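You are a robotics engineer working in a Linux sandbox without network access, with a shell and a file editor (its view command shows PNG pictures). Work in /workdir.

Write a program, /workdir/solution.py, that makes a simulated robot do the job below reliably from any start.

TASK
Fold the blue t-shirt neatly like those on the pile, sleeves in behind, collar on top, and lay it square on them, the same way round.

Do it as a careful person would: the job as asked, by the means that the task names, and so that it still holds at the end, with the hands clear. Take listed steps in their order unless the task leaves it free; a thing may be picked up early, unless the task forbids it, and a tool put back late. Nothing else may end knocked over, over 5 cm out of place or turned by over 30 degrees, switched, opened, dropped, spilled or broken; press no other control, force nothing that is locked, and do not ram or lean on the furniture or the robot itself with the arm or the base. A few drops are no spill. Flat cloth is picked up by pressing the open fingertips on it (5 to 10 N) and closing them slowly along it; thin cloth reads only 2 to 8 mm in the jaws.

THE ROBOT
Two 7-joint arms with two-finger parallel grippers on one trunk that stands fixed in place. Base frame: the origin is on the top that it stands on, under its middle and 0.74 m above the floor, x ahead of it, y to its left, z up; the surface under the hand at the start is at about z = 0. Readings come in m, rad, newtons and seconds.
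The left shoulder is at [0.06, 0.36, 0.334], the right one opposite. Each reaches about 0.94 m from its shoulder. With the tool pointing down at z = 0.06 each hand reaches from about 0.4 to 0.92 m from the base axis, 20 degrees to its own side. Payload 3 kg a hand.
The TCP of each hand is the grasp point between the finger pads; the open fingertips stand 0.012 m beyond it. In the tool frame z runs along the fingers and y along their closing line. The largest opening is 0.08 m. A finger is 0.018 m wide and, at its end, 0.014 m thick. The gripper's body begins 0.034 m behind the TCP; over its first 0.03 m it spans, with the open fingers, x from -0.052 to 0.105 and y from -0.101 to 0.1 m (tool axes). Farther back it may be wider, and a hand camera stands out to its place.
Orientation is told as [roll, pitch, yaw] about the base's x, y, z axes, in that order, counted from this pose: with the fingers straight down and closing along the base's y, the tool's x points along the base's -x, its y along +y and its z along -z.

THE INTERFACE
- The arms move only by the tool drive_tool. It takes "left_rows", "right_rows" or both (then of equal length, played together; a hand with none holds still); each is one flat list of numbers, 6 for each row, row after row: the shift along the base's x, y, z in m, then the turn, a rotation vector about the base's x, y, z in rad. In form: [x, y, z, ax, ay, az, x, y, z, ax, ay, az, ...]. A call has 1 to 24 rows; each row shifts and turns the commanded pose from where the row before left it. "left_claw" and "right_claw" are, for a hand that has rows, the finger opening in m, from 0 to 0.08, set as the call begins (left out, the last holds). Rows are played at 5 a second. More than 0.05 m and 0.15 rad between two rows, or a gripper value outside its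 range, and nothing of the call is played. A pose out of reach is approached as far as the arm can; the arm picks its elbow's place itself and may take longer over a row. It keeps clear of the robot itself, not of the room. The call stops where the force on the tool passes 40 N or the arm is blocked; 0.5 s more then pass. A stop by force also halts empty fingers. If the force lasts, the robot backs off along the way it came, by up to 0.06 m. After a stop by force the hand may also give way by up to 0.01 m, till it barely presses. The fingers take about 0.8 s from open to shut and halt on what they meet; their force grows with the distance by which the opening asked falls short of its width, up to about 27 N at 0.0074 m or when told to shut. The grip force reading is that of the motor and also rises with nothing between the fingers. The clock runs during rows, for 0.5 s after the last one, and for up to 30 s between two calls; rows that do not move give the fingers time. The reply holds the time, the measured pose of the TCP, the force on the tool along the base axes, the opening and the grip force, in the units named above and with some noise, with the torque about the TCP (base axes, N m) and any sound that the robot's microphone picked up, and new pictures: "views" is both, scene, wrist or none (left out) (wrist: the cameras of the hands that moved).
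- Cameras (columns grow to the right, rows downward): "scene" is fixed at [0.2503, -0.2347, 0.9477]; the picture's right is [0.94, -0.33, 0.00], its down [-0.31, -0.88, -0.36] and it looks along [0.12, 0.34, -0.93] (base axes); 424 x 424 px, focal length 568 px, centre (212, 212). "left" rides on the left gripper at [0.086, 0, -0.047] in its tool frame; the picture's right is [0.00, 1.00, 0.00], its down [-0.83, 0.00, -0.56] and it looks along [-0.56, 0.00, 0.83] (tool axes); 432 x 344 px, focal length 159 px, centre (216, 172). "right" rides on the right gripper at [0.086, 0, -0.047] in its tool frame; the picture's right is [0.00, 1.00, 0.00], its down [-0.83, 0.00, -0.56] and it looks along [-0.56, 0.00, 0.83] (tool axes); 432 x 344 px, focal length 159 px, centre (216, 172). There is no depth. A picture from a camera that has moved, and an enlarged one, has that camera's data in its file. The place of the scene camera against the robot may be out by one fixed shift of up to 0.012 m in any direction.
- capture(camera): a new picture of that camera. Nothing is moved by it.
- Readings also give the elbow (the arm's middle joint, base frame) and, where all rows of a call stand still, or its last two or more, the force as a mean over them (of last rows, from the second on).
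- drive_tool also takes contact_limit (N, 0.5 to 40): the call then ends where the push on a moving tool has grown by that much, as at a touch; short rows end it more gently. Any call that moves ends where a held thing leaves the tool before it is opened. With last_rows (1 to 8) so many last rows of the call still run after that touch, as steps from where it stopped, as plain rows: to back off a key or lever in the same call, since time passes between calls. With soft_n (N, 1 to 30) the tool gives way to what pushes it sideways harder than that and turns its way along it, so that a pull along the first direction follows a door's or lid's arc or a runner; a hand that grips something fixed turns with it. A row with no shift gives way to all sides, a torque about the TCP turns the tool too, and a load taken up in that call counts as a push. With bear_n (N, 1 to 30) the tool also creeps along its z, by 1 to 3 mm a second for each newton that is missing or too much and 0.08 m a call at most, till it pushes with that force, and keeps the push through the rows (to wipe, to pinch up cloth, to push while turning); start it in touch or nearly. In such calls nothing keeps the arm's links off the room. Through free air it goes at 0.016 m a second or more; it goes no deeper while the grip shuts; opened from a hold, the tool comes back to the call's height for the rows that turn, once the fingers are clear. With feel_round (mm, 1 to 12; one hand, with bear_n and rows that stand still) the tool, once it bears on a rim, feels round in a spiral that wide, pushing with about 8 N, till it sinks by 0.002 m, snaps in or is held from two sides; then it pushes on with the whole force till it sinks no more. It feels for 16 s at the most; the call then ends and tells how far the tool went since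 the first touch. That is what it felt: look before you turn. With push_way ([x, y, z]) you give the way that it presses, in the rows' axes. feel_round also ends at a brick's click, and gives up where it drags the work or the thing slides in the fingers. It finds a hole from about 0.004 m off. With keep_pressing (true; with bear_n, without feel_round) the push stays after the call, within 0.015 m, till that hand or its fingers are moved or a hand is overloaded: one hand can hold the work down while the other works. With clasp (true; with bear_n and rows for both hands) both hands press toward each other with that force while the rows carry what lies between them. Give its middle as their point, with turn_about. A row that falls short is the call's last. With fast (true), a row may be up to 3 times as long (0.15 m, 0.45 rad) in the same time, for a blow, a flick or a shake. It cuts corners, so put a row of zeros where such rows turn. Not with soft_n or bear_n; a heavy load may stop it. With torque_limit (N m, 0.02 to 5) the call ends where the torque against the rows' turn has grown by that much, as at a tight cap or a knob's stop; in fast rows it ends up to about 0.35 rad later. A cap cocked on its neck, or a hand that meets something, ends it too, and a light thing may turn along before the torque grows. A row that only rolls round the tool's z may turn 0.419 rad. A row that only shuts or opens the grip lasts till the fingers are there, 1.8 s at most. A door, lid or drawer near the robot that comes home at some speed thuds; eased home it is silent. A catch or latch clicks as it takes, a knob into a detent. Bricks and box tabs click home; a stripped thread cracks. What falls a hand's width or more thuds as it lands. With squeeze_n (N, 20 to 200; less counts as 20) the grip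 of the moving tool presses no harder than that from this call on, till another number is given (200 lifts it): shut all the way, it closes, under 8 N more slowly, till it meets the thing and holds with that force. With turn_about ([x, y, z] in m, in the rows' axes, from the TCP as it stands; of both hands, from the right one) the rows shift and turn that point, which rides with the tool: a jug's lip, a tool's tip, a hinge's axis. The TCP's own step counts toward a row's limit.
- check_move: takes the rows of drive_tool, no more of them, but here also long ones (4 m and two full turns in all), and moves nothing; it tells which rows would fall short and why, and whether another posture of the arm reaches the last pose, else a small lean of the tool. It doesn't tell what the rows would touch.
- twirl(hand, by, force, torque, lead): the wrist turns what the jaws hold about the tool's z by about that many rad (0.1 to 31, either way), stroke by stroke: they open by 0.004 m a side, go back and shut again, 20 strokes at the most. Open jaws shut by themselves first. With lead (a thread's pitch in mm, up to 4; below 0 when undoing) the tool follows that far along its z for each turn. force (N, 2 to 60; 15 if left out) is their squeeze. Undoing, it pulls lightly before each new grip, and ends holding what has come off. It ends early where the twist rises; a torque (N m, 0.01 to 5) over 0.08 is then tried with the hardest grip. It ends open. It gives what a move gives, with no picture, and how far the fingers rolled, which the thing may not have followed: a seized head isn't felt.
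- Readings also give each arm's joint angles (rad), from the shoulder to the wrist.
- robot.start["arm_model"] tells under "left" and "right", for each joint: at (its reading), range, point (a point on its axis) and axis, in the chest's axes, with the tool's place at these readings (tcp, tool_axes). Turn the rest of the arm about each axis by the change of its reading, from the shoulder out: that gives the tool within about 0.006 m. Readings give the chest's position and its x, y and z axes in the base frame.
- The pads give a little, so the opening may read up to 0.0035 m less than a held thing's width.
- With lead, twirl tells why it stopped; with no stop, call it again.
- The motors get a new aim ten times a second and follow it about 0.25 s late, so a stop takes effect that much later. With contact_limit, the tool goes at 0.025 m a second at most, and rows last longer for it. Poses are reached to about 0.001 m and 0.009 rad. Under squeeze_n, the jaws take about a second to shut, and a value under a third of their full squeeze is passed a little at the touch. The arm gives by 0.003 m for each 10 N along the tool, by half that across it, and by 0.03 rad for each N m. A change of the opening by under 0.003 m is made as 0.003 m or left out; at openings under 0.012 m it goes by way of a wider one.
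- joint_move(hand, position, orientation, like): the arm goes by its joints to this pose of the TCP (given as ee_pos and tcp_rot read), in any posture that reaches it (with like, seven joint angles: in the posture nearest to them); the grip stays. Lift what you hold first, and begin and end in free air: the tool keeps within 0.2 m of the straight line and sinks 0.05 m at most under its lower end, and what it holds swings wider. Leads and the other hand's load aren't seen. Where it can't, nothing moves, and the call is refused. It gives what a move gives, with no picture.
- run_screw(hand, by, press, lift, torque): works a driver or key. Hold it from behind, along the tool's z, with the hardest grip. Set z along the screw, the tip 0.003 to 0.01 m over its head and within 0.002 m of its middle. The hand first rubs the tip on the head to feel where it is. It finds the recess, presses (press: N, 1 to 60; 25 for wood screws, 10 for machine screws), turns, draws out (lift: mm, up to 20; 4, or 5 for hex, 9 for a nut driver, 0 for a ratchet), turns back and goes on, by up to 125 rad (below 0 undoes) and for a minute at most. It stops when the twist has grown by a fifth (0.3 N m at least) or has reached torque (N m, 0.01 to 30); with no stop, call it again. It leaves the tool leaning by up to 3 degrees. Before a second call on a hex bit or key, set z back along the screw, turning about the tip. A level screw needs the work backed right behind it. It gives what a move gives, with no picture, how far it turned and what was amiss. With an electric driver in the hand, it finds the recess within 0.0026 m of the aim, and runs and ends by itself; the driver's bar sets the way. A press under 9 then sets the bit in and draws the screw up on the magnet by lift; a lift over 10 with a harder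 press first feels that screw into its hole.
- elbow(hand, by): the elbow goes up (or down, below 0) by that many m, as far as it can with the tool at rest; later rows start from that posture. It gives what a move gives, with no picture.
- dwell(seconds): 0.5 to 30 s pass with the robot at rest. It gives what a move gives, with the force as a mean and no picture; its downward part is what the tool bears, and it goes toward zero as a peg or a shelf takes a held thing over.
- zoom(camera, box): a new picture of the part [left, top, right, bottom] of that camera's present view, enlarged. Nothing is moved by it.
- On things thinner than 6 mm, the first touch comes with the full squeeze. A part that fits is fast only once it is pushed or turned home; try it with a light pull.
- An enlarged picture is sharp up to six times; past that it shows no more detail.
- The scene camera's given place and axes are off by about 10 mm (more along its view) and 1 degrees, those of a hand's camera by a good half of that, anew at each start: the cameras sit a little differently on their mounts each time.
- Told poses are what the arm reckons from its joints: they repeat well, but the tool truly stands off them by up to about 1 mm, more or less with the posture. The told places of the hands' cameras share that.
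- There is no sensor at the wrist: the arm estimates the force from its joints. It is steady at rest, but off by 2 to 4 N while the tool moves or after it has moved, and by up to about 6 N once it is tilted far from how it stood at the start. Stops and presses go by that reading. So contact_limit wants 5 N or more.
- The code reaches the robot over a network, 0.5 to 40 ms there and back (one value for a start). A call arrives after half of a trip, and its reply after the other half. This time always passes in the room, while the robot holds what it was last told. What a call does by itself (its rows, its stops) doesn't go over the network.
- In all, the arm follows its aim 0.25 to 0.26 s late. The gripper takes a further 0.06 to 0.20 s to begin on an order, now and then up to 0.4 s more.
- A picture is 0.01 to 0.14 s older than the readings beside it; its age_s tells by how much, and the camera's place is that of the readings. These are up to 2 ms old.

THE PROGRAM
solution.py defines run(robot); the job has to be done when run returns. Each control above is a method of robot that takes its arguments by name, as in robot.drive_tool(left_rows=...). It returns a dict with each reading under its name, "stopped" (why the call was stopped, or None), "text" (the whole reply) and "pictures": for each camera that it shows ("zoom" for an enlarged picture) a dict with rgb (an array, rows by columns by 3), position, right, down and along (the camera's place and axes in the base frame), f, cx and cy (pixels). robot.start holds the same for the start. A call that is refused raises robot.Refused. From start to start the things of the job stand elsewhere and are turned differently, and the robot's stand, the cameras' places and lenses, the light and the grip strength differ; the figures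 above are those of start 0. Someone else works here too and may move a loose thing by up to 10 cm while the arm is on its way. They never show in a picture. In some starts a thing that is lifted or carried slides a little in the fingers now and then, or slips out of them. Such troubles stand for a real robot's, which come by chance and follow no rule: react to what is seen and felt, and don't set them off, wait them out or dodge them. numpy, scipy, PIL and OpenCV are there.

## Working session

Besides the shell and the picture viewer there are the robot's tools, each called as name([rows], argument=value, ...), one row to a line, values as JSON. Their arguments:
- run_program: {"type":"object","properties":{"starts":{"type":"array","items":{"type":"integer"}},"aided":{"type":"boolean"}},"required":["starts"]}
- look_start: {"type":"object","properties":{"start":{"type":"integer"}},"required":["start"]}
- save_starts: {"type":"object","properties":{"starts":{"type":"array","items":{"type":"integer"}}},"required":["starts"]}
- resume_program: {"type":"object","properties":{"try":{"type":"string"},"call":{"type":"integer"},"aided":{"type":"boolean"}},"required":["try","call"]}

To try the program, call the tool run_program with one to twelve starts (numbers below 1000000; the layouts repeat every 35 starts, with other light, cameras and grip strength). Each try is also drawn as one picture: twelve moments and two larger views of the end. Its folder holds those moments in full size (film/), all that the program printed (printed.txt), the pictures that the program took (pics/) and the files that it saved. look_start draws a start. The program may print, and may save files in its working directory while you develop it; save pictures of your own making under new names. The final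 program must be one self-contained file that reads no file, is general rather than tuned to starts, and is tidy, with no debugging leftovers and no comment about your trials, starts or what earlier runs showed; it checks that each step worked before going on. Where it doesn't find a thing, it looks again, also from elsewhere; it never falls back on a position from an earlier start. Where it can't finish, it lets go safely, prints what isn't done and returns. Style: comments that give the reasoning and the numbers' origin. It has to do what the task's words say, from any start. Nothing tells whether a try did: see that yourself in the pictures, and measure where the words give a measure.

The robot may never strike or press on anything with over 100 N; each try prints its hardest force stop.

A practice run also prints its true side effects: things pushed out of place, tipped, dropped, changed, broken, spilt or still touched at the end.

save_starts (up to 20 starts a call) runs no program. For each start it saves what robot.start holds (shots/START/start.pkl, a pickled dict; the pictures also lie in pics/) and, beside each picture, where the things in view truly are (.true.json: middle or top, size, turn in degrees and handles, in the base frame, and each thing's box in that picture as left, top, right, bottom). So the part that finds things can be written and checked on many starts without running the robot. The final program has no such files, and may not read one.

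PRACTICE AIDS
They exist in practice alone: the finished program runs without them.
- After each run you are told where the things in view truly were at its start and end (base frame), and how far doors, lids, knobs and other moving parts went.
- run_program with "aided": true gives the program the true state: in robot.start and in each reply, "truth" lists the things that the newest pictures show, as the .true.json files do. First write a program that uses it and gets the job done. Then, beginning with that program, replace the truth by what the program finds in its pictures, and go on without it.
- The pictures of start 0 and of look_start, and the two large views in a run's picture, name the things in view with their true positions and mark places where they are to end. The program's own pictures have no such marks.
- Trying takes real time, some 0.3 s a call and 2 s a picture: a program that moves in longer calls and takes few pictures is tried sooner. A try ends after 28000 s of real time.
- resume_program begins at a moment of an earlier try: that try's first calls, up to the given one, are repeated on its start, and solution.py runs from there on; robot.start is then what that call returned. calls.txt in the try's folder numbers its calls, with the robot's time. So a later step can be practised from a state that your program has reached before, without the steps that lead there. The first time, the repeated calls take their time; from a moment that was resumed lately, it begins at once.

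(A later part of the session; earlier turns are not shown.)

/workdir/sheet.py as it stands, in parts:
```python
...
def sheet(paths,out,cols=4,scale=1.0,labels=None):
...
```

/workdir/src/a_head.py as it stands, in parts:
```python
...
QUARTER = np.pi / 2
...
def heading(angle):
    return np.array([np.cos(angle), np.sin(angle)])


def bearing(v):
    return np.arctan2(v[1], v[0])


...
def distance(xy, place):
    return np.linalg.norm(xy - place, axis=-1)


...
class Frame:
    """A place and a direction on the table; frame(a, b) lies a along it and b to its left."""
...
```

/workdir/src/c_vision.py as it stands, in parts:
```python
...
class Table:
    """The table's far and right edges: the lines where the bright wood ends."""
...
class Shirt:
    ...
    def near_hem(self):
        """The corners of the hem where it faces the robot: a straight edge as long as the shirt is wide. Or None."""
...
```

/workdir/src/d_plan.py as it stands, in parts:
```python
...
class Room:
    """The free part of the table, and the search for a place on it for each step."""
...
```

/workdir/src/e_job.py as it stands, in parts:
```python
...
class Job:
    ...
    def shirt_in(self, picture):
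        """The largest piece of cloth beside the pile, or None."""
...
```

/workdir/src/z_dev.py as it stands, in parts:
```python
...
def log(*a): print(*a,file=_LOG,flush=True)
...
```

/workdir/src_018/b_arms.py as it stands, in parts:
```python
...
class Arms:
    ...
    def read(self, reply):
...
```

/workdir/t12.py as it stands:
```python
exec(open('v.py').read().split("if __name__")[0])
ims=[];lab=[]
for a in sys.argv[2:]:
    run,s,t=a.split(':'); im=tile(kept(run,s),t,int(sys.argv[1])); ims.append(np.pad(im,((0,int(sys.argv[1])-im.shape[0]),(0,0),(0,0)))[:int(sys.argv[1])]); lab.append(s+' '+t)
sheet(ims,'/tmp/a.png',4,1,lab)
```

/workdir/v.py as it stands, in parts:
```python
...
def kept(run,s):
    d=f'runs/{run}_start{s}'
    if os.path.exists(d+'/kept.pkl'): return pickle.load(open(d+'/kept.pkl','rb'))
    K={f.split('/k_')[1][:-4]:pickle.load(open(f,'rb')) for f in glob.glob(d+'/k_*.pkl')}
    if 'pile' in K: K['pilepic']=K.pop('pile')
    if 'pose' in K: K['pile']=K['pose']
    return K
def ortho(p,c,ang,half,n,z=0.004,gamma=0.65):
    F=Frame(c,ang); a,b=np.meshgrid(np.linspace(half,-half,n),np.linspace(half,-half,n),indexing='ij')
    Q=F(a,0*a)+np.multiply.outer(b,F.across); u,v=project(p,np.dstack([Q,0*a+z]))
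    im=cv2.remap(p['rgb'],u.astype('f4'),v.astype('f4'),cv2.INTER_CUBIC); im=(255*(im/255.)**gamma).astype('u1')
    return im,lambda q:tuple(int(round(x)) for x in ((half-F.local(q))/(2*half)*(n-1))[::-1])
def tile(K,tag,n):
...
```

run_program(starts=[1472,1478,1481,1482,1487,1489,1497,1477,1483,1498,1501,1493], aided=true)

```text
start 1472: the program ran to its end; ended at 234 s after 163 calls; force stops 0; side effects: none; picture: runs/019_start1472/film.png
truly, at the start (base frame, m): blue t-shirt middle [0.253, 0.055, 0.035], its own corners (two of the hem, then the upper outer ends) [[0.287, -0.012, 0.002], [0.251, 0.047, 0.001], [0.309, 0.146, 0.001], [0.208, -0.035, 0.001]], the middle of its top edge [0.23, 0.145, 0.002], 21% lying open; folded blue t-shirt middle [0.549, 0.193, 0.037], turned 42.0 degrees; folded blue t-shirt middle [0.549, 0.208, 0.016], turned 40.0 degrees; t-shirt board middle [0.547, 0.2, 0.003], turned 41.0 degrees
truly, at the end (base frame, m): blue t-shirt middle [0.565, 0.199, 0.062], its own corners (two of the hem, then the upper outer ends) [[0.483, 0.187, 0.049], [0.575, 0.237, 0.052], [0.587, 0.297, 0.041], [0.55, 0.262, 0.061]], the middle of its top edge [0.458, 0.265, 0.048], 32% lying open; folded blue t-shirt middle [0.55, 0.194, 0.037], turned 45.0 degrees; folded blue t-shirt middle [0.549, 0.208, 0.016], turned 40.0 degrees; t-shirt board middle [0.547, 0.2, 0.003], turned 41.0 degrees
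Not done: it sticks out over the pile by 0.029 m

start 1478: the program ran to its end; ended at 188 s after 126 calls; force stops 0; side effects: none; picture: runs/019_start1478/film.png
truly, at the start (base frame, m): blue t-shirt middle [0.223, 0.094, 0.035], its own corners (two of the hem, then the upper outer ends) [[0.283, 0.049, 0.002], [0.226, 0.086, 0.001], [0.235, 0.2, 0.001], [0.222, -0.007, 0.001]], the middle of its top edge [0.164, 0.165, 0.002], 21% lying open; folded blue t-shirt middle [0.541, 0.245, 0.037], turned 69.0 degrees; folded blue t-shirt middle [0.535, 0.257, 0.016], turned 67.0 degrees; t-shirt board middle [0.536, 0.25, 0.003], turned 68.0 degrees
truly, at the end (base frame, m): blue t-shirt middle [0.54, 0.242, 0.065], its own corners (two of the hem, then the upper outer ends) [[0.44, 0.214, 0.062], [0.491, 0.309, 0.056], [0.504, 0.246, 0.06], [0.514, 0.302, 0.072]], the middle of its top edge [0.439, 0.274, 0.05], 26% lying open; folded blue t-shirt middle [0.541, 0.245, 0.037], turned 69.0 degrees; folded blue t-shirt middle [0.535, 0.257, 0.016], turned 67.0 degrees; t-shirt board middle [0.536, 0.25, 0.003], turned 68.0 degrees
The shirt lies folded on the pile.

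start 1481: the program ran to its end; ended at 187 s after 126 calls; force stops 0; side effects: none; picture: runs/019_start1481/film.png
truly, at the start (base frame, m): blue t-shirt middle [0.26, 0.076, 0.035], its own corners (two of the hem, then the upper outer ends) [[0.314, 0.023, 0.002], [0.261, 0.068, 0.001], [0.284, 0.18, 0.001], [0.247, -0.024, 0.001]], the middle of its top edge [0.209, 0.153, 0.002], 21% lying open; folded blue t-shirt middle [0.518, 0.234, 0.037], turned 26.0 degrees; folded blue t-shirt middle [0.519, 0.244, 0.016], turned 24.0 degrees; t-shirt board middle [0.518, 0.241, 0.003], turned 25.0 degrees
truly, at the end (base frame, m): blue t-shirt middle [0.521, 0.231, 0.064], its own corners (two of the hem, then the upper outer ends) [[0.467, 0.296, 0.058], [0.504, 0.313, 0.059], [0.478, 0.282, 0.064], [0.527, 0.293, 0.076]], the middle of its top edge [0.477, 0.312, 0.049], 27% lying open; folded blue t-shirt middle [0.518, 0.234, 0.037], turned 26.0 degrees; folded blue t-shirt middle [0.519, 0.244, 0.016], turned 24.0 degrees; t-shirt board middle [0.518, 0.241, 0.003], turned 25.0 degrees
The shirt lies folded on the pile.

start 1482: the program ran to its end; ended at 184 s after 126 calls; force stops 0; side effects: none; picture: runs/019_start1482/film.png
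truly, at the start (base frame, m): blue t-shirt middle [0.281, 0.046, 0.035], its own corners (two of the hem, then the upper outer ends) [[0.348, 0.01, 0.002], [0.285, 0.038, 0.001], [0.275, 0.153, 0.001], [0.296, -0.054, 0.001]], the middle of its top edge [0.211, 0.106, 0.002], 21% lying open; folded blue t-shirt middle [0.596, 0.249, 0.037], turned 59.0 degrees; folded blue t-shirt middle [0.586, 0.258, 0.016], turned 56.0 degrees; t-shirt board middle [0.592, 0.256, 0.003], turned 58.0 degrees
truly, at the end (base frame, m): blue t-shirt middle [0.603, 0.244, 0.067], its own corners (two of the hem, then the upper outer ends) [[0.495, 0.221, 0.059], [0.562, 0.313, 0.053], [0.541, 0.196, 0.076], [0.599, 0.312, 0.079]], the middle of its top edge [0.527, 0.306, 0.049], 24% lying open; folded blue t-shirt middle [0.596, 0.249, 0.037], turned 59.0 degrees; folded blue t-shirt middle [0.586, 0.258, 0.016], turned 56.0 degrees; t-shirt board middle [0.592, 0.256, 0.003], turned 58.0 degrees
The shirt lies folded on the pile.

start 1487: the program ran to its end; ended at 189 s after 126 calls; force stops 0; side effects: none; picture: runs/019_start1487/film.png
truly, at the start (base frame, m): blue t-shirt middle [0.255, 0.08, 0.035], its own corners (two of the hem, then the upper outer ends) [[0.325, 0.051, 0.002], [0.26, 0.072, 0.001], [0.239, 0.185, 0.001], [0.28, -0.018, 0.001]], the middle of its top edge [0.18, 0.133, 0.002], 21% lying open; folded blue t-shirt middle [0.502, 0.227, 0.037], turned 42.0 degrees; folded blue t-shirt middle [0.503, 0.242, 0.016], turned 40.0 degrees; t-shirt board middle [0.5, 0.234, 0.003], turned 41.0 degrees
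truly, at the end (base frame, m): blue t-shirt middle [0.505, 0.222, 0.065], its own corners (two of the hem, then the upper outer ends) [[0.456, 0.252, 0.059], [0.477, 0.318, 0.056], [0.472, 0.24, 0.073], [0.478, 0.308, 0.071]], the middle of its top edge [0.46, 0.322, 0.056], 25% lying open; folded blue t-shirt middle [0.502, 0.227, 0.037], turned 42.0 degrees; folded blue t-shirt middle [0.503, 0.242, 0.016], turned 40.0 degrees; t-shirt board middle [0.5, 0.234, 0.003], turned 41.0 degrees
The shirt lies folded on the pile.

start 1489: the program ran to its end; ended at 170 s after 126 calls; force stops 0; side effects: none; picture: runs/019_start1489/film.png
truly, at the start (base frame, m): blue t-shirt middle [0.333, 0.074, 0.035], its own corners (two of the hem, then the upper outer ends) [[0.401, 0.042, 0.002], [0.337, 0.066, 0.001], [0.321, 0.18, 0.001], [0.354, -0.025, 0.001]], the middle of its top edge [0.26, 0.13, 0.002], 21% lying open; folded blue t-shirt middle [0.583, 0.197, 0.037], turned 57.0 degrees; folded blue t-shirt middle [0.572, 0.206, 0.016], turned 54.0 degrees; t-shirt board middle [0.579, 0.204, 0.003], turned 56.0 degrees
truly, at the end (base frame, m): blue t-shirt middle [0.585, 0.199, 0.066], its own corners (two of the hem, then the upper outer ends) [[0.516, 0.227, 0.061], [0.556, 0.297, 0.049], [0.559, 0.213, 0.073], [0.563, 0.27, 0.064]], the middle of its top edge [0.498, 0.25, 0.057], 28% lying open; folded blue t-shirt middle [0.583, 0.197, 0.037], turned 57.0 degrees; folded blue t-shirt middle [0.572, 0.206, 0.016], turned 54.0 degrees; t-shirt board middle [0.579, 0.204, 0.003], turned 56.0 degrees
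The shirt lies folded on the pile.

start 1497: the program ran to its end; ended at 188 s after 125 calls; force stops 0; side effects: none; picture: runs/019_start1497/film.png
truly, at the start (base frame, m): blue t-shirt middle [0.258, 0.054, 0.035], its own corners (two of the hem, then the upper outer ends) [[0.288, -0.016, 0.002], [0.256, 0.046, 0.001], [0.32, 0.141, 0.001], [0.207, -0.034, 0.001]], the middle of its top edge [0.241, 0.144, 0.002], 21% lying open; folded blue t-shirt middle [0.54, 0.186, 0.037], turned 49.0 degrees; folded blue t-shirt middle [0.534, 0.199, 0.016], turned 46.0 degrees; t-shirt board middle [0.537, 0.193, 0.003], turned 47.0 degrees
truly, at the end (base frame, m): blue t-shirt middle [0.539, 0.185, 0.064], its own corners (two of the hem, then the upper outer ends) [[0.458, 0.209, 0.055], [0.495, 0.243, 0.058], [0.513, 0.19, 0.063], [0.538, 0.264, 0.068]], the middle of its top edge [0.462, 0.263, 0.049], 26% lying open; folded blue t-shirt middle [0.54, 0.186, 0.037], turned 49.0 degrees; folded blue t-shirt middle [0.534, 0.199, 0.016], turned 46.0 degrees; t-shirt board middle [0.537, 0.193, 0.003], turned 47.0 degrees
The shirt lies folded on the pile.

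start 1477: the program ran to its end; ended at 177 s after 130 calls; force stops 0; side effects: none; picture: runs/019_start1477/film.png
truly, at the start (base frame, m): blue t-shirt middle [0.391, -0.215, 0.035], its own corners (two of the hem, then the upper outer ends) [[0.466, -0.216, 0.002], [0.398, -0.22, 0.001], [0.337, -0.123, 0.001], [0.45, -0.297, 0.001]], the middle of its top edge [0.301, -0.193, 0.002], 21% lying open; folded blue t-shirt middle [0.387, 0.145, 0.037], turned 102.0 degrees; folded blue t-shirt middle [0.374, 0.144, 0.016], turned 100.0 degrees; t-shirt board middle [0.38, 0.147, 0.003], turned 101.0 degrees
truly, at the end (base frame, m): blue t-shirt middle [0.391, 0.147, 0.064], its own corners (two of the hem, then the upper outer ends) [[0.336, 0.112, 0.055], [0.294, 0.146, 0.055], [0.37, 0.094, 0.065], [0.335, 0.195, 0.068]], the middle of its top edge [0.287, 0.136, 0.049], 26% lying open; folded blue t-shirt middle [0.387, 0.145, 0.037], turned 102.0 degrees; folded blue t-shirt middle [0.374, 0.144, 0.016], turned 100.0 degrees; t-shirt board middle [0.38, 0.147, 0.003], turned 101.0 degrees
The shirt lies folded on the pile.

start 1483: the program ran to its end; ended at 290 s after 194 calls; force stops 0; side effects: none; picture: runs/019_start1483/film.png
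truly, at the start (base frame, m): blue t-shirt middle [0.22, -0.005, 0.035], its own corners (two of the hem, then the upper outer ends) [[0.295, 0.002, 0.002], [0.227, -0.009, 0.001], [0.156, 0.081, 0.001], [0.288, -0.08, 0.001]], the middle of its top edge [0.129, 0.007, 0.002], 21% lying open
truly, at the end (base frame, m): blue t-shirt middle [0.444, 0.037, 0.007], its own corners (two of the hem, then the upper outer ends) [[0.326, -0.077, 0.002], [0.535, -0.173, -0.043], [0.314, -0.046, 0.001], [0.37, 0.194, 0.001]], the middle of its top edge [0.43, 0.168, 0.002], 45% lying open; folded blue t-shirt middle [0.315, 0.309, 0.037], turned 107.0 degrees; folded blue t-shirt middle [0.302, 0.309, 0.016], turned 104.0 degrees; t-shirt board middle [0.308, 0.31, 0.003], turned 105.0 degrees
stack: a hand fell short by 0.024 m; looking again
spread: the left hand holds no cloth; looking again
Not done: the shirt is not folded

start 1498: the program ran to its end; ended at 187 s after 126 calls; force stops 0; side effects: none; picture: runs/019_start1498/film.png
truly, at the start (base frame, m): blue t-shirt middle [0.344, 0.121, 0.035], its own corners (two of the hem, then the upper outer ends) [[0.419, 0.126, 0.002], [0.351, 0.116, 0.001], [0.282, 0.208, 0.001], [0.41, 0.044, 0.001]], the middle of its top edge [0.253, 0.135, 0.002], 21% lying open; folded blue t-shirt middle [0.376, 0.408, 0.037], turned 65.0 degrees; folded blue t-shirt middle [0.371, 0.415, 0.016], turned 62.0 degrees; t-shirt board middle [0.371, 0.414, 0.003], turned 64.0 degrees
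truly, at the end (base frame, m): blue t-shirt middle [0.38, 0.406, 0.065], its own corners (two of the hem, then the upper outer ends) [[0.28, 0.411, 0.063], [0.32, 0.479, 0.053], [0.355, 0.42, 0.069], [0.352, 0.474, 0.075]], the middle of its top edge [0.289, 0.45, 0.05], 26% lying open; folded blue t-shirt middle [0.376, 0.408, 0.037], turned 65.0 degrees; folded blue t-shirt middle [0.371, 0.415, 0.016], turned 62.0 degrees; t-shirt board middle [0.371, 0.414, 0.003], turned 64.0 degrees
The shirt lies folded on the pile.

start 1501: the program ran to its end; ended at 195 s after 127 calls; force stops 0; side effects: none; picture: runs/019_start1501/film.png
truly, at the start (base frame, m): blue t-shirt middle [0.272, 0.097, 0.035], its own corners (two of the hem, then the upper outer ends) [[0.347, 0.11, 0.002], [0.28, 0.093, 0.001], [0.202, 0.177, 0.001], [0.346, 0.028, 0.001]], the middle of its top edge [0.18, 0.101, 0.002], 21% lying open; folded blue t-shirt middle [0.349, 0.367, 0.037], turned 103.0 degrees; folded blue t-shirt middle [0.336, 0.366, 0.016], turned 101.0 degrees; t-shirt board middle [0.342, 0.369, 0.003], turned 102.0 degrees
truly, at the end (base frame, m): blue t-shirt middle [0.348, 0.366, 0.063], its own corners (two of the hem, then the upper outer ends) [[0.264, 0.303, 0.052], [0.256, 0.374, 0.062], [0.314, 0.307, 0.067], [0.273, 0.399, 0.073]], the middle of its top edge [0.246, 0.349, 0.049], 27% lying open; folded blue t-shirt middle [0.349, 0.367, 0.037], turned 103.0 degrees; folded blue t-shirt middle [0.336, 0.366, 0.016], turned 101.0 degrees; t-shirt board middle [0.342, 0.369, 0.003], turned 102.0 degrees
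The shirt lies folded on the pile.

start 1493: the program ran to its end; ended at 192 s after 127 calls; force stops 0; side effects: none; picture: runs/019_start1493/film.png
truly, at the start (base frame, m): blue t-shirt middle [0.313, 0.173, 0.035], its own corners (two of the hem, then the upper outer ends) [[0.388, 0.181, 0.002], [0.322, 0.169, 0.001], [0.249, 0.258, 0.001], [0.382, 0.099, 0.001]], the middle of its top edge [0.222, 0.184, 0.002], 21% lying open; folded blue t-shirt middle [0.443, 0.474, 0.037], turned 77.0 degrees; t-shirt board middle [0.437, 0.479, 0.003], turned 75.0 degrees
truly, at the end (base frame, m): blue t-shirt middle [0.455, 0.473, 0.067], its own corners (two of the hem, then the upper outer ends) [[0.372, 0.467, 0.072], [0.399, 0.529, 0.052], [0.39, 0.482, 0.07], [0.418, 0.528, 0.081]], the middle of its top edge [0.352, 0.487, 0.067], 25% lying open; folded blue t-shirt middle [0.443, 0.474, 0.037], turned 77.0 degrees; folded blue t-shirt middle [0.436, 0.486, 0.016], turned 74.0 degrees; t-shirt board middle [0.437, 0.479, 0.003], turned 75.0 degrees
The shirt lies folded on the pile.
```

```bash
cd /workdir; python3 ev.py 019 | cut -c1-112; grep -h "STAGE\|TROUBLE\|^span\|^end\|TEXT\|^last\|^strip\|^hem" runs/019_start1483/log.txt runs/019_start1472/log.txt | cut -c1-230; python3 v.py 019 end all 400 4
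```

```text
start lay | strip w  print coll | pic: L   W  left right fold coll | Wfold Wcoll | print a  b ang | true: mid a 
 1472  2 |  180  -14  -28 |  235  224  124  -98  121 -113 |  183  216 |    2  -12    0 |    7   14   62   89 -11
 1477  7 |  161    5   12 |  226  184   95  -87  116 -107 |  169  184 |   10    8    0 |    4    1   64   86 -10
 1478  8 |  159   -5    0 |  230  187   91  -93  115 -114 |  174  183 |    0   -2   -4 |    0   -3   65   89 -10
 1481 11 |  173   -7   -5 |  227  190   98  -89  113 -111 |  182  190 |   10   -5    0 |    4    1   64   88  -8
 1482 12 |  150   14   11 |  222  181   87  -91  115 -106 |  167  177 |   11   18    1 |    9   -1   67   95  -8
1483 no end
 1487 17 |  156    8   22 |  229  177   88  -87  116 -111 |  171  177 |    3   13   -5 |    6   -1   65   90  -9
 1489 19 |  174  -14   -2 |  229  197  102  -92  111 -116 |  195  187 |   -2  -11   -6 |    1    3   66   92 -10
 1493 23 |  170  -13   -2 |  230  189   98  -89  119 -110 |  184  174 |    0   -8   -4 |   12    2   67   99  -9
 1497 27 |  164   -7    7 |  229  184   90  -92  112 -115 |  171  182 |    7   -1   -1 |    0   -1   64   85 -10
 1498 28 |  162   -1    0 |  229  184   88  -94  115 -113 |  183  179 |    9    1   -4 |    4    0   65   90  -9
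 1501 31 |  159   -5   -5 |  226  196   99  -95  111 -112 |  167  196 |    9   -1   -5 |   -1   -1   63   86 -10
 mean    |  164   -4    1 |  228  190   96  -92  115 -112 |  177  186 |    5    0   -3 |    4    1   65   90 -10
 sd      |    8    9   12 |    3   12   10    3    3    3 |    9   11 |    5    9    2 |    4    4    1    4    
STAGE spread
STAGE lay_flat
hem (0.276, -0.212) at 4 deg 0.30080558505453325 flat (0.150, -0.040) at -15 deg
STAGE fold_sides
span 0.366 flap 0.078 off 0.45 -0.042
strip at (0.370, -0.070) at 85 deg half 0.185
STAGE stack
strip (0.376, -0.270) at 86 deg print [0.121 0.   ] edges [-0.084  0.075] [-0.077  0.078] [-0.075  0.078] [-0.078  0.081] [-0.081  0.079] [-0.083  0.082] pile (0.311, 0.308) at 16 deg
   TEXT ["left hand : row 12 (row 12: the arm would meet the robot's body; short by 0.03 m and 0.227 rad)"]
   TEXT ["left hand : row 2 (row 2: the arm would meet the robot's body; short by 0.024 m and 0.175 rad)"]
   TEXT ["left hand : row 1 (row 1: the arm would meet the robot's body; short by 0.024 m and 0.14 rad)"]
TROUBLE a hand fell short by 0.024 m
STAGE spread
TROUBLE the left hand holds no cloth
STAGE spread
STAGE spread
STAGE spread
STAGE lay_flat
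hem (0.272, -0.140) at 17 deg 0.28908822182856225 flat (0.180, -0.010) at 20 deg
STAGE fold_sides
span 0.331 flap 0.078 off 0.116 -0.078
strip at (0.310, -0.070) at 50 deg half 0.178
STAGE fold_sides
span 0.315 flap 0.008 off 0.129 -0.058
strip at (0.310, -0.070) at 50 deg half 0.172
STAGE stack
strip (0.280, -0.190) at 50 deg print [ 0.123 -0.014] edges [-0.103  0.077] [-0.09   0.093] [-0.084  0.096] [-0.078  0.092] [-0.079  0.073] pile (0.544, 0.201) at -45 deg
last (np.float64(0.09297006665984497), 0.078, 0.4, 0.33) -0.3823128199880757
end out 0.029 print 0.002 -0.012 1.0
```

View /tmp/a.png

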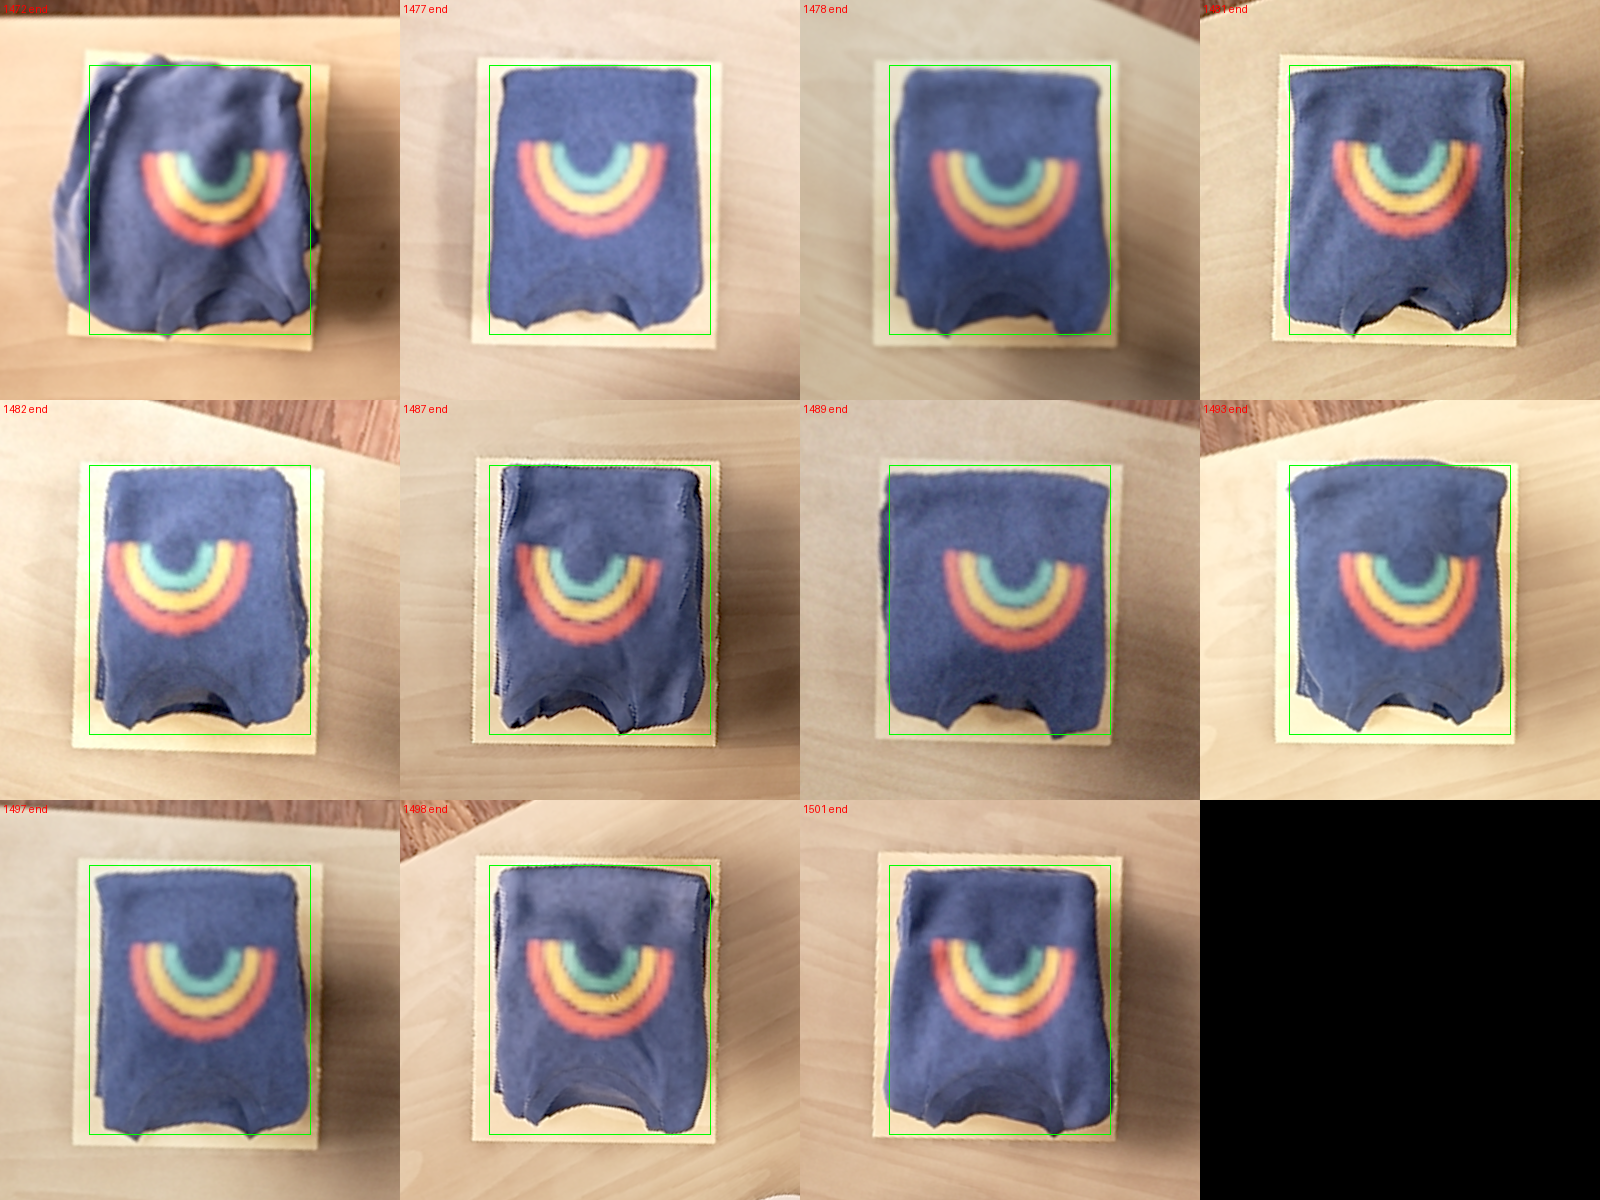

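```bash
cd /workdir; python3 t12.py 420 019:1472:s1 019:1472:flat 019:1472:flat2 019:1472:flat_ 019:1472:flat2_ 019:1472:strip 019:1472:heap 019:1472:side 019:1483:heap_ 019:1483:heap__ 019:1483:heap___ 019:1483:heap____; grep -A16 "STAGE stack" runs/019_start1483/log.txt | cut -c1-250 | head -18; grep -A16 "STAGE lay_flat" runs/019_start1472/log.txt | sed 's/#.*//' | cut -c1-250 | head -14
```

```text
STAGE stack
strip (0.376, -0.270) at 86 deg print [0.121 0.   ] edges [-0.084  0.075] [-0.077  0.078] [-0.075  0.078] [-0.078  0.081] [-0.081  0.079] [-0.083  0.082] pile (0.311, 0.308) at 16 deg
[ 1895 142.7]  | l [ 0.346 -0.042  0.07 ] y-4 F[ 1.4 -0.4  1.2] o60.0 | r [ 0.44  -0.049  0.07 ] y176 F[ 1.8  3.  -0.3] o60.0 # [ 1.   0.3 -0.1  2.4 -1.   0.3  1.8] s0.00 # [ 0.3  0.4  0.3  2.2  0.1  0.7 -2.5] s-0.05
[ 1937 145.4]  | l [ 0.346 -0.042  0.019] y-4 F[-0.9  2.   7.5] o60.0 | r [ 0.44  -0.048  0.019] y176 F[-0.9  1.9  2.6] o60.0 # [ 1.5  0.6 -0.5  2.5 -0.4 -0.   1.4] s-0.09 # [ 0.3  0.6  0.3  2.2  0.1  0.6 -2.5] s-0.06
[ 2006 147.5]  | l [ 0.346 -0.042  0.02 ] y-4 F[ 1.9 -0.9  5.6] o7.0 | r [ 0.44  -0.048  0.018] y176 F[-1.9  0.9  5.3] o6.7 # [ 1.5  0.6 -0.5  2.5 -0.4 -0.   1.4] s-0.09 # [ 0.3  0.6  0.3  2.2  0.1  0.6 -2.5] s-0.06
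[ 2034 148.4]  | l [ 0.346 -0.041  0.078] y-4 F[ 1.1 -0.2 -1.4] o6.7 | r [ 0.439 -0.049  0.078] y176 F[ 1.5  2.5 -1.5] o6.7 # [ 1.6  0.4 -0.6  2.5 -0.4  0.1  1.4] s-0.07 # [ 0.3  0.4  0.3  2.2  0.1  0.8 -2.5] s-0.05
[ 2090 150.1]  | l [ 0.345 -0.041  0.318] y-4 F[0.5 0.5 1.4] o6.7 | r [ 0.44  -0.049  0.318] y176 F[ 1.   2.  -1.3] o6.7 # [ 1.7 -0.3 -0.6  2.4 -0.6  0.9  1.3] s0.05 # [ 0.2 -0.   0.4  2.1  0.2  1.3 -2.5] s-0.01
[ 2284 156.0]  | l [0.193 0.295 0.3  ] y-68 F[-1.4 -0.6 -1.2] o6.5 | r [0.212 0.227 0.298] y106 F[ 3.4 -0.4  0.4] o6.3 # [-0.2 -0.8 -0.4  3.   0.5  1.8 -1.6] s-0.09 # [ 0.6  0.3  0.6  2.   1.   1.1 -1.3] s-0.07
   TEXT ["left hand : row 12 (row 12: the arm would meet the robot's body; short by 0.03 m and 0.227 rad)"]
[ 2313 156.9]  | l [0.192 0.301 0.299] y-70 F[ 0.  -0.3 -3.1] o6.5 | r [0.209 0.227 0.298] y106 F[ 2.7  0.3 -0.6] o6.3 # [-0.2 -0.8 -0.4  3.   0.5  1.8 -1.7] s-0.08 # [ 0.6  0.3  0.6  2.   1.   1.1 -1.3] s-0.07
   TEXT ["left hand : row 2 (row 2: the arm would meet the robot's body; short by 0.024 m and 0.175 rad)"]
[ 2331 157.6]  | l [0.192 0.301 0.299] y-70 F[ 0.5 -1.  -2.8] o6.5 | r [0.209 0.227 0.298] y106 F[ 1.3  0.9 -0.4] o6.3 # [-0.2 -0.8 -0.4  3.   0.5  1.8 -1.7] s-0.08 # [ 0.6  0.3  0.6  2.   1.   1.1 -1.3] s-0.07
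   TEXT ["left hand : row 1 (row 1: the arm would meet the robot's body; short by 0.024 m and 0.14 rad)"]
TROUBLE a hand fell short by 0.024 m
[ 2459 162.4]  | l [0.461 0.007 0.09 ] y-70 F[ 0.5 -0.5  0. ] o6.5 | r [ 0.479 -0.068  0.09 ] y106 F[ 0.7 -0.1 -0.4] o6.0 # [ 0.1  0.5  0.6  2.3  2.   0.2 -2.6] s0.07 # [ 0.1  0.4  0.4  2.3  1.1  0.6 -2.4] s-0.07
[ 2572 168.7]  | l [0.461 0.007 0.09 ] y-70 F[ 0.2 -0.7 -0.1] o40.5 | r [ 0.479 -0.067  0.09 ] y106 F[ 0.7  0.  -0.6] o40.0 # [ 0.1  0.5  0.6  2.3  2.   0.2 -2.6] s0.07 # [ 0.1  0.4  0.4  2.3  1.1  0.6 -2.4] s-0.07
[ 2587 170.2]  | l [0.461 0.007 0.249] y-70 F[ 0.3 -0.9 -1.1] o40.5 | r [ 0.479 -0.067  0.25 ] y106 F[ 0.9  0.5 -0.2] o40.0 # [-0.  -0.1  0.7  2.5  1.3  0.4 -1.7] s-0.01 # [ 0.1 -0.   0.4  2.4  0.9  0.9 -2.1] s-0.01
STAGE lay_flat
hem (0.272, -0.140) at 17 deg 0.28908822182856225 flat (0.180, -0.010) at 20 deg
[  925  61.4]  | l [0.197 0.128 0.071] y-28 F[ 0.7 -0.7 -1.2] o33.3 | r [ 0.275 -0.127  0.07 ] y62 F[-1.1  0.6 -0.1] o33.0 
[  959  63.5]  | l [0.197 0.126 0.014] y-28 F[-0.6  0.2  4.7] o33.0 | r [ 0.275 -0.126  0.015] y62 F[-1.4  0.2  3.7] o33.0 
[ 1087  69.0]  | l [0.197 0.126 0.015] y-28 F[-0.5 -0.2  2.1] o2.6 | r [ 0.276 -0.126  0.015] y62 F[-1.7  0.   3.8] o3.5 
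[ 1169  71.9]  | l [0.274 0.15  0.199] y-28 F[-0.2 -1.1 -0.5] o2.6 | r [ 0.351 -0.102  0.199] y62 F[-3.   0.6 -2.2] o3.5 
[ 1265  77.2]  | l [0.469 0.255 0.087] y-70 F[ 0.8 -7.1 -2.4] o2.6 | r [ 0.572 -0.026  0.063] y110 F[-2.9  2.8 -3.7] o3.2 
[ 1277  78.0]  | l [0.499 0.268 0.084] y-70 F[ 2.4 -9.1 -1.7] o2.6 | r [ 0.603 -0.017  0.036] y110 F[-3.6  3.7 -1.3] o3.2 
[ 1297  79.5]  | l [0.499 0.268 0.084] y-70 F[ 0.6 -2.1 -0.9] o29.4 | r [ 0.603 -0.017  0.036] y110 F[-1.6 -0.5 -3.6] o30.4 
[ 1302  80.2]  | l [0.531 0.282 0.091] y-70 F[-0.8 -1.6 -0.8] o29.4 | r [ 0.636 -0.009  0.041] y110 F[-0.7 -0.2 -2.5] o30.4 
[ 1305  82.3]  | l [0.531 0.282 0.249] y-70 F[ 0.1 -2.7 -0.8] o29.4 | r [ 0.637 -0.009  0.25 ] y110 F[-0.4  0.2 -2.1] o30.4 
joint_move right
[ 1309  85.2]  | l [0.531 0.282 0.249] y-70 F[ 0.2 -2.6 -0.7] o29.4 | r [ 0.4   -0.55   0.379] y17 F[-1.   0.  -2.1] o30.4 
[ 1310  86.5]  | l [0.531 0.282 0.249] y-70 F[ 0.2 -2.6 -0.8] o29.4 | r [ 0.4  -0.55  0.38] y17 F[-1.  -0.5 -2.8] o80.0 
```

View /tmp/a.png

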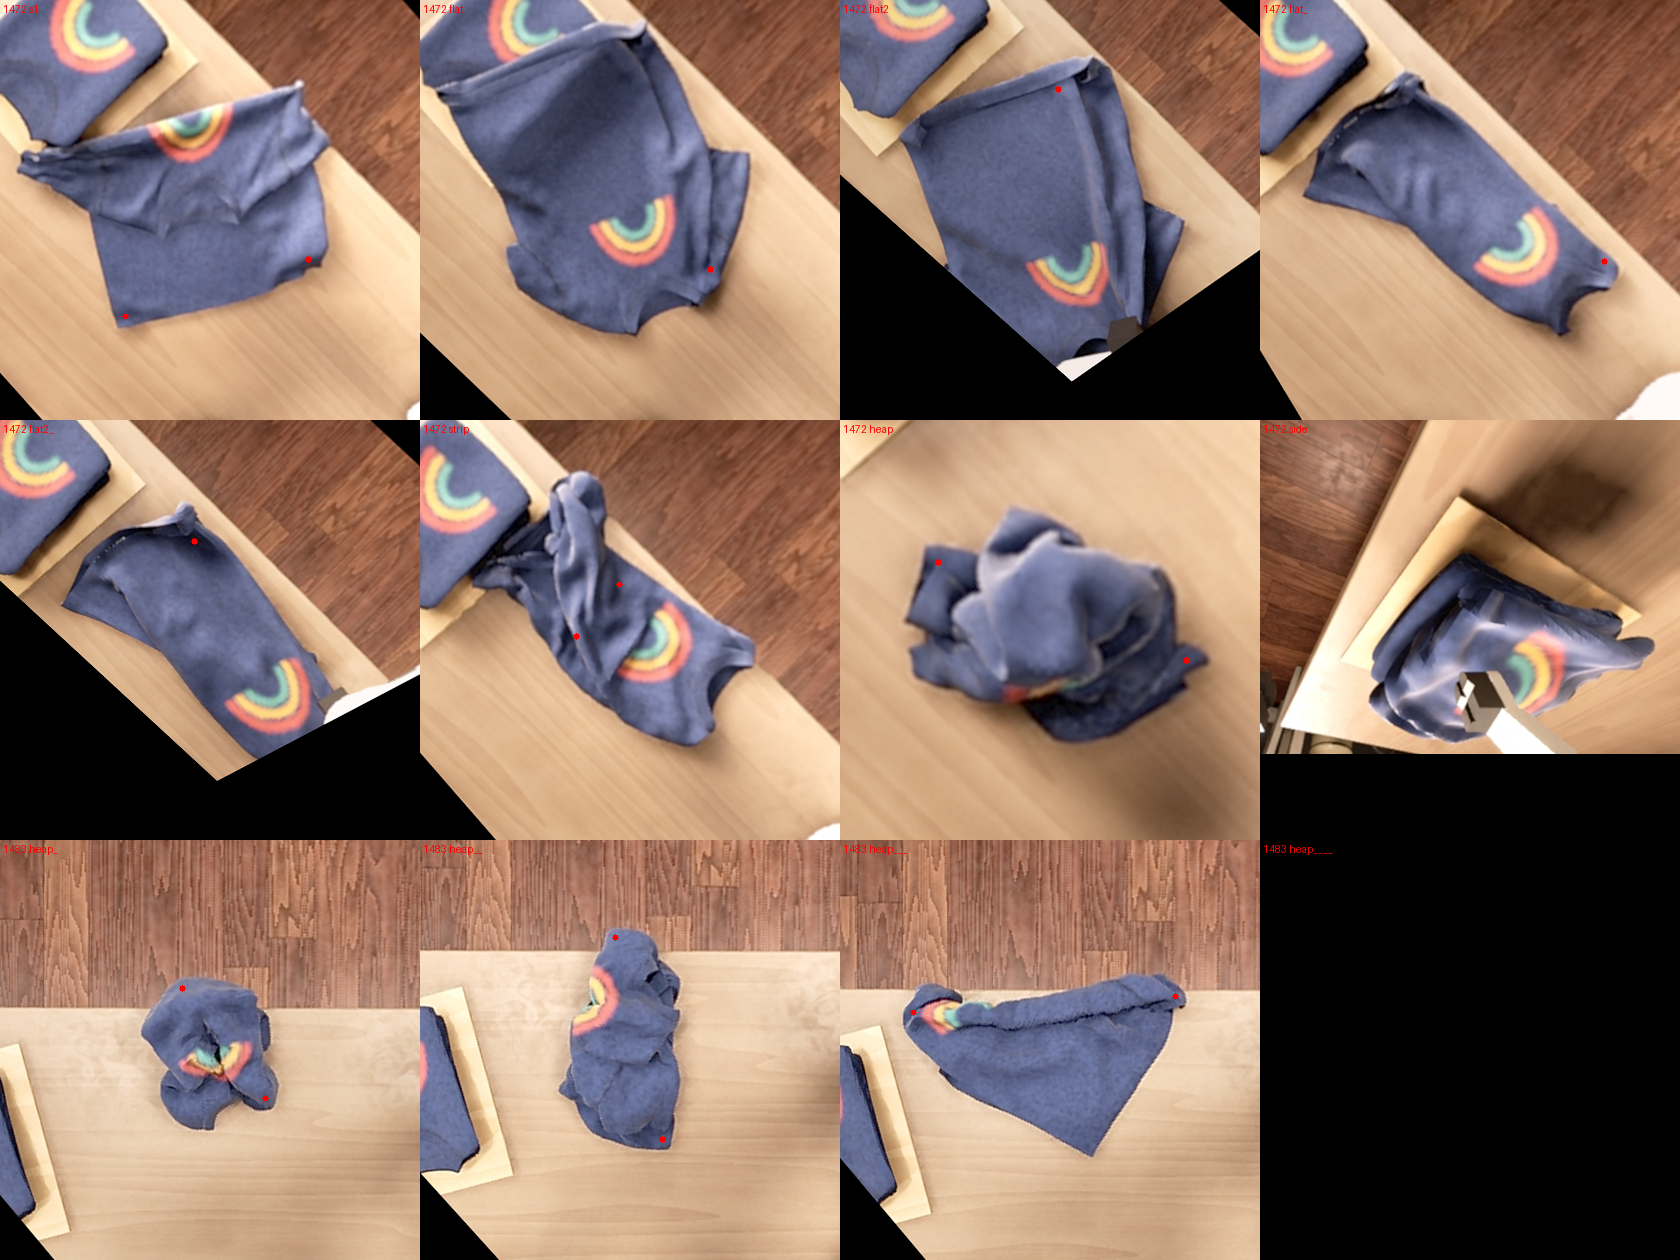

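```bash
cd /workdir; cat > t27.py <<'EOF'
exec(open('v.py').read().split("if __name__")[0])
exec(open('src/e_job.py').read().split('def run(')[0])
import re
def job(d,K):
    L=open(d+'/log.txt').read(); far,ang=map(float,re.search(r'table (\S+) (\S+)',L).groups())
    T=Table.__new__(Table); T.far=far; T.out=heading(np.radians(ang)); T.right=1
    j=Job.__new__(Job); j.room=Room(T,Frame(*K['pile'])); return j
if __name__=='__main__':
  ims=[];lab=[]
  for run in sys.argv[1].split(','):
    for d in sorted(glob.glob(f'runs/{run}_start*')):
      s=d.split('start')[1]; K=kept(run,s); j=job(d,K)
      for t in ('heap_','s1'):
        if t not in K: continue
        sh=j.shirt_in(K[t]); c=sh.near_hem()
        im,px=ortho(K[t],sh.middle,0,.25,230)
        for q in K[t].get('marks',[]): cv2.circle(im,px(q),2,(255,0,0),-1)
        ims.append(im); lab.append(f"{s} {int(s)%35} {distance(*c.values()):.3f}" if c else s)
  sheet(ims,'/tmp/a.png',8,1,lab)
EOF
python3 t27.py 017,018,019
```

```text
(no output)
```

View /tmp/a.png

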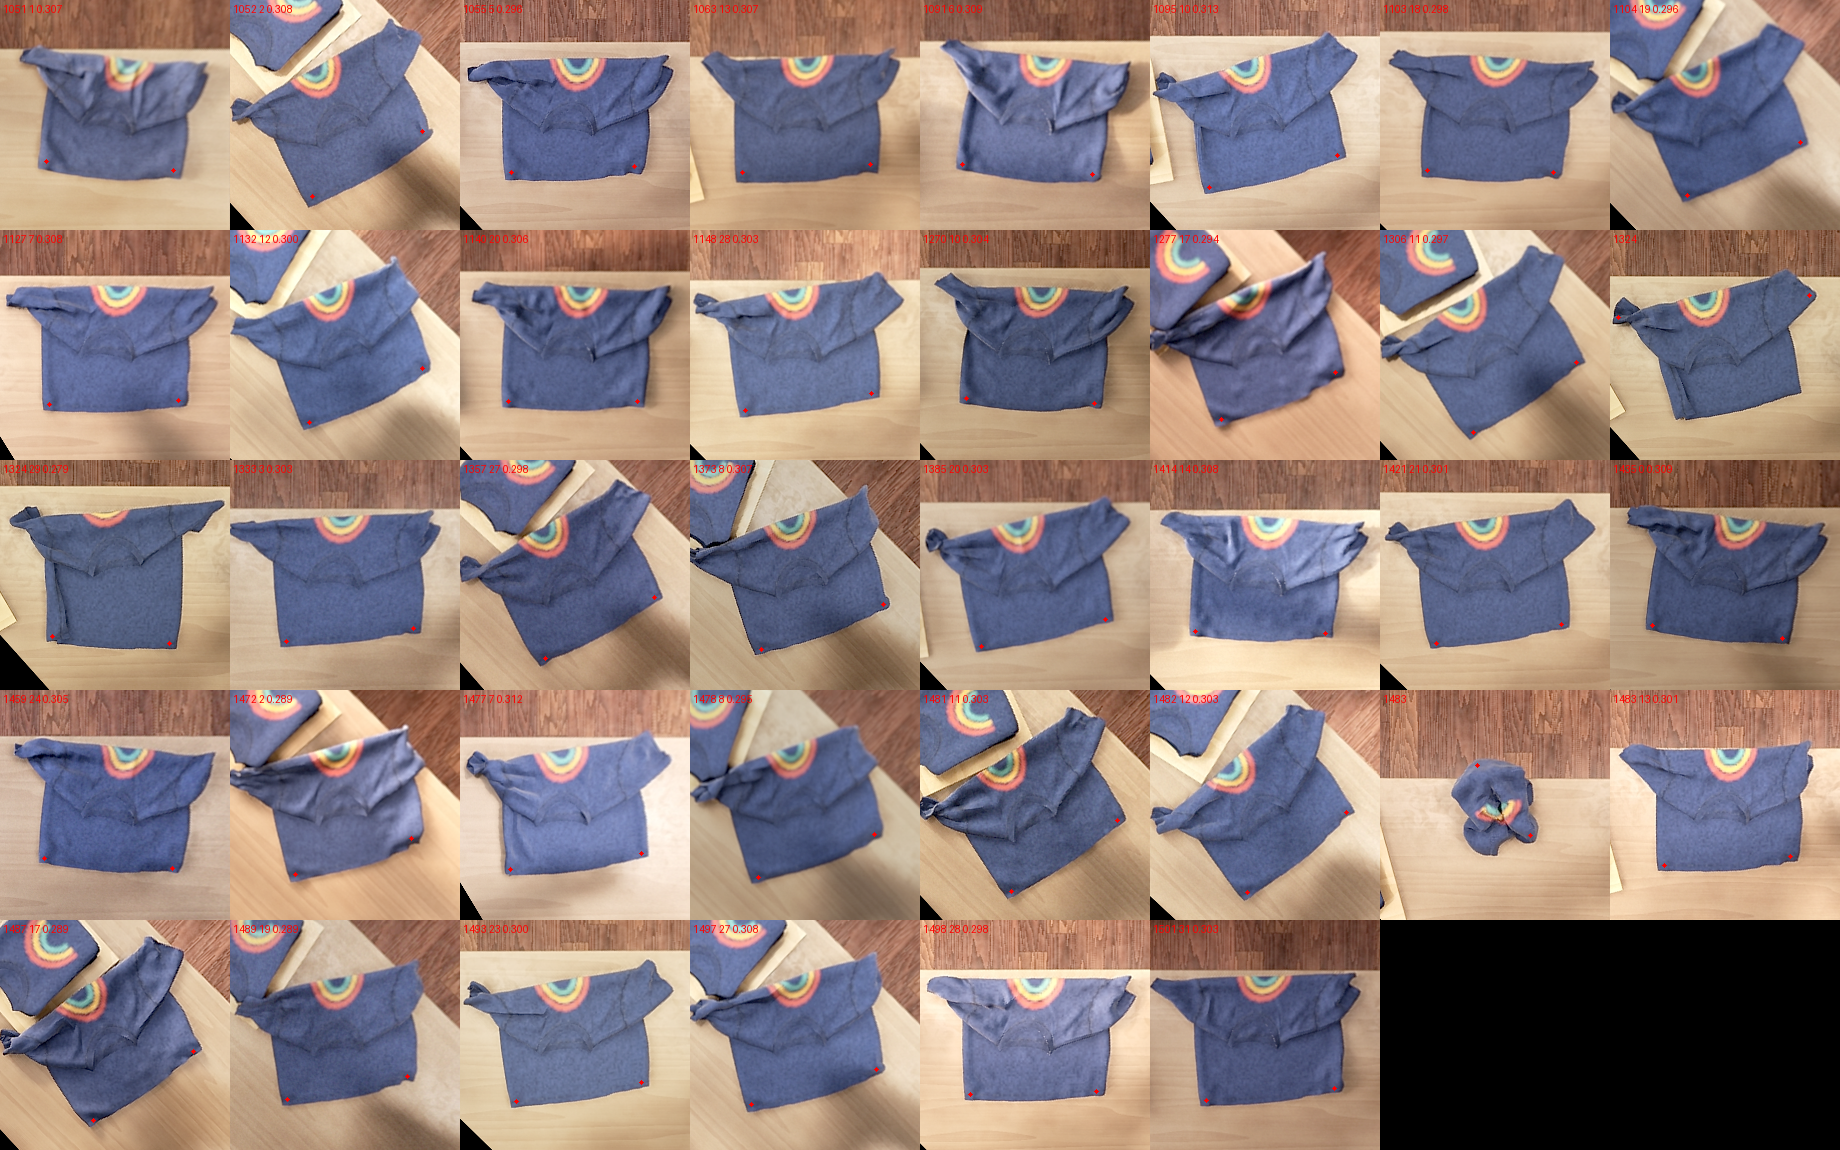

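```bash
cd /workdir; cat > t28.py <<'EOF'
exec(open('t27.py').read().split("if __name__=='__main__':\n  ims")[0])
ims=[];lab=[]
for a in sys.argv[1:]:
    run,s=a.split(':'); d=f'runs/{run}_start{s}'; K=kept(run,s); j=job(d,K)
    sh=j.shirt_in(K['s1']); c=sh.near_hem(); ang=bearing(c['left']-c['right'])-QUARTER
    im,px=ortho(K['s1'],c['right']+.025*heading(ang+.8),ang,.06,300)
    for q in K['s1'].get('marks',[]): cv2.circle(im,px(q),2,(255,0,0),-1)
    ims.append(im); lab.append(s)
    ims.append(tile(K,'flat',300)); lab.append(s)
sheet(ims,'/tmp/a.png',6,1,lab)
EOF
python3 t28.py 019:1472 019:1478 019:1489 019:1497 019:1501 019:1487 019:1482 019:1481 019:1493 019:1498 019:1477 019:1483
```

```text
(no output)
```

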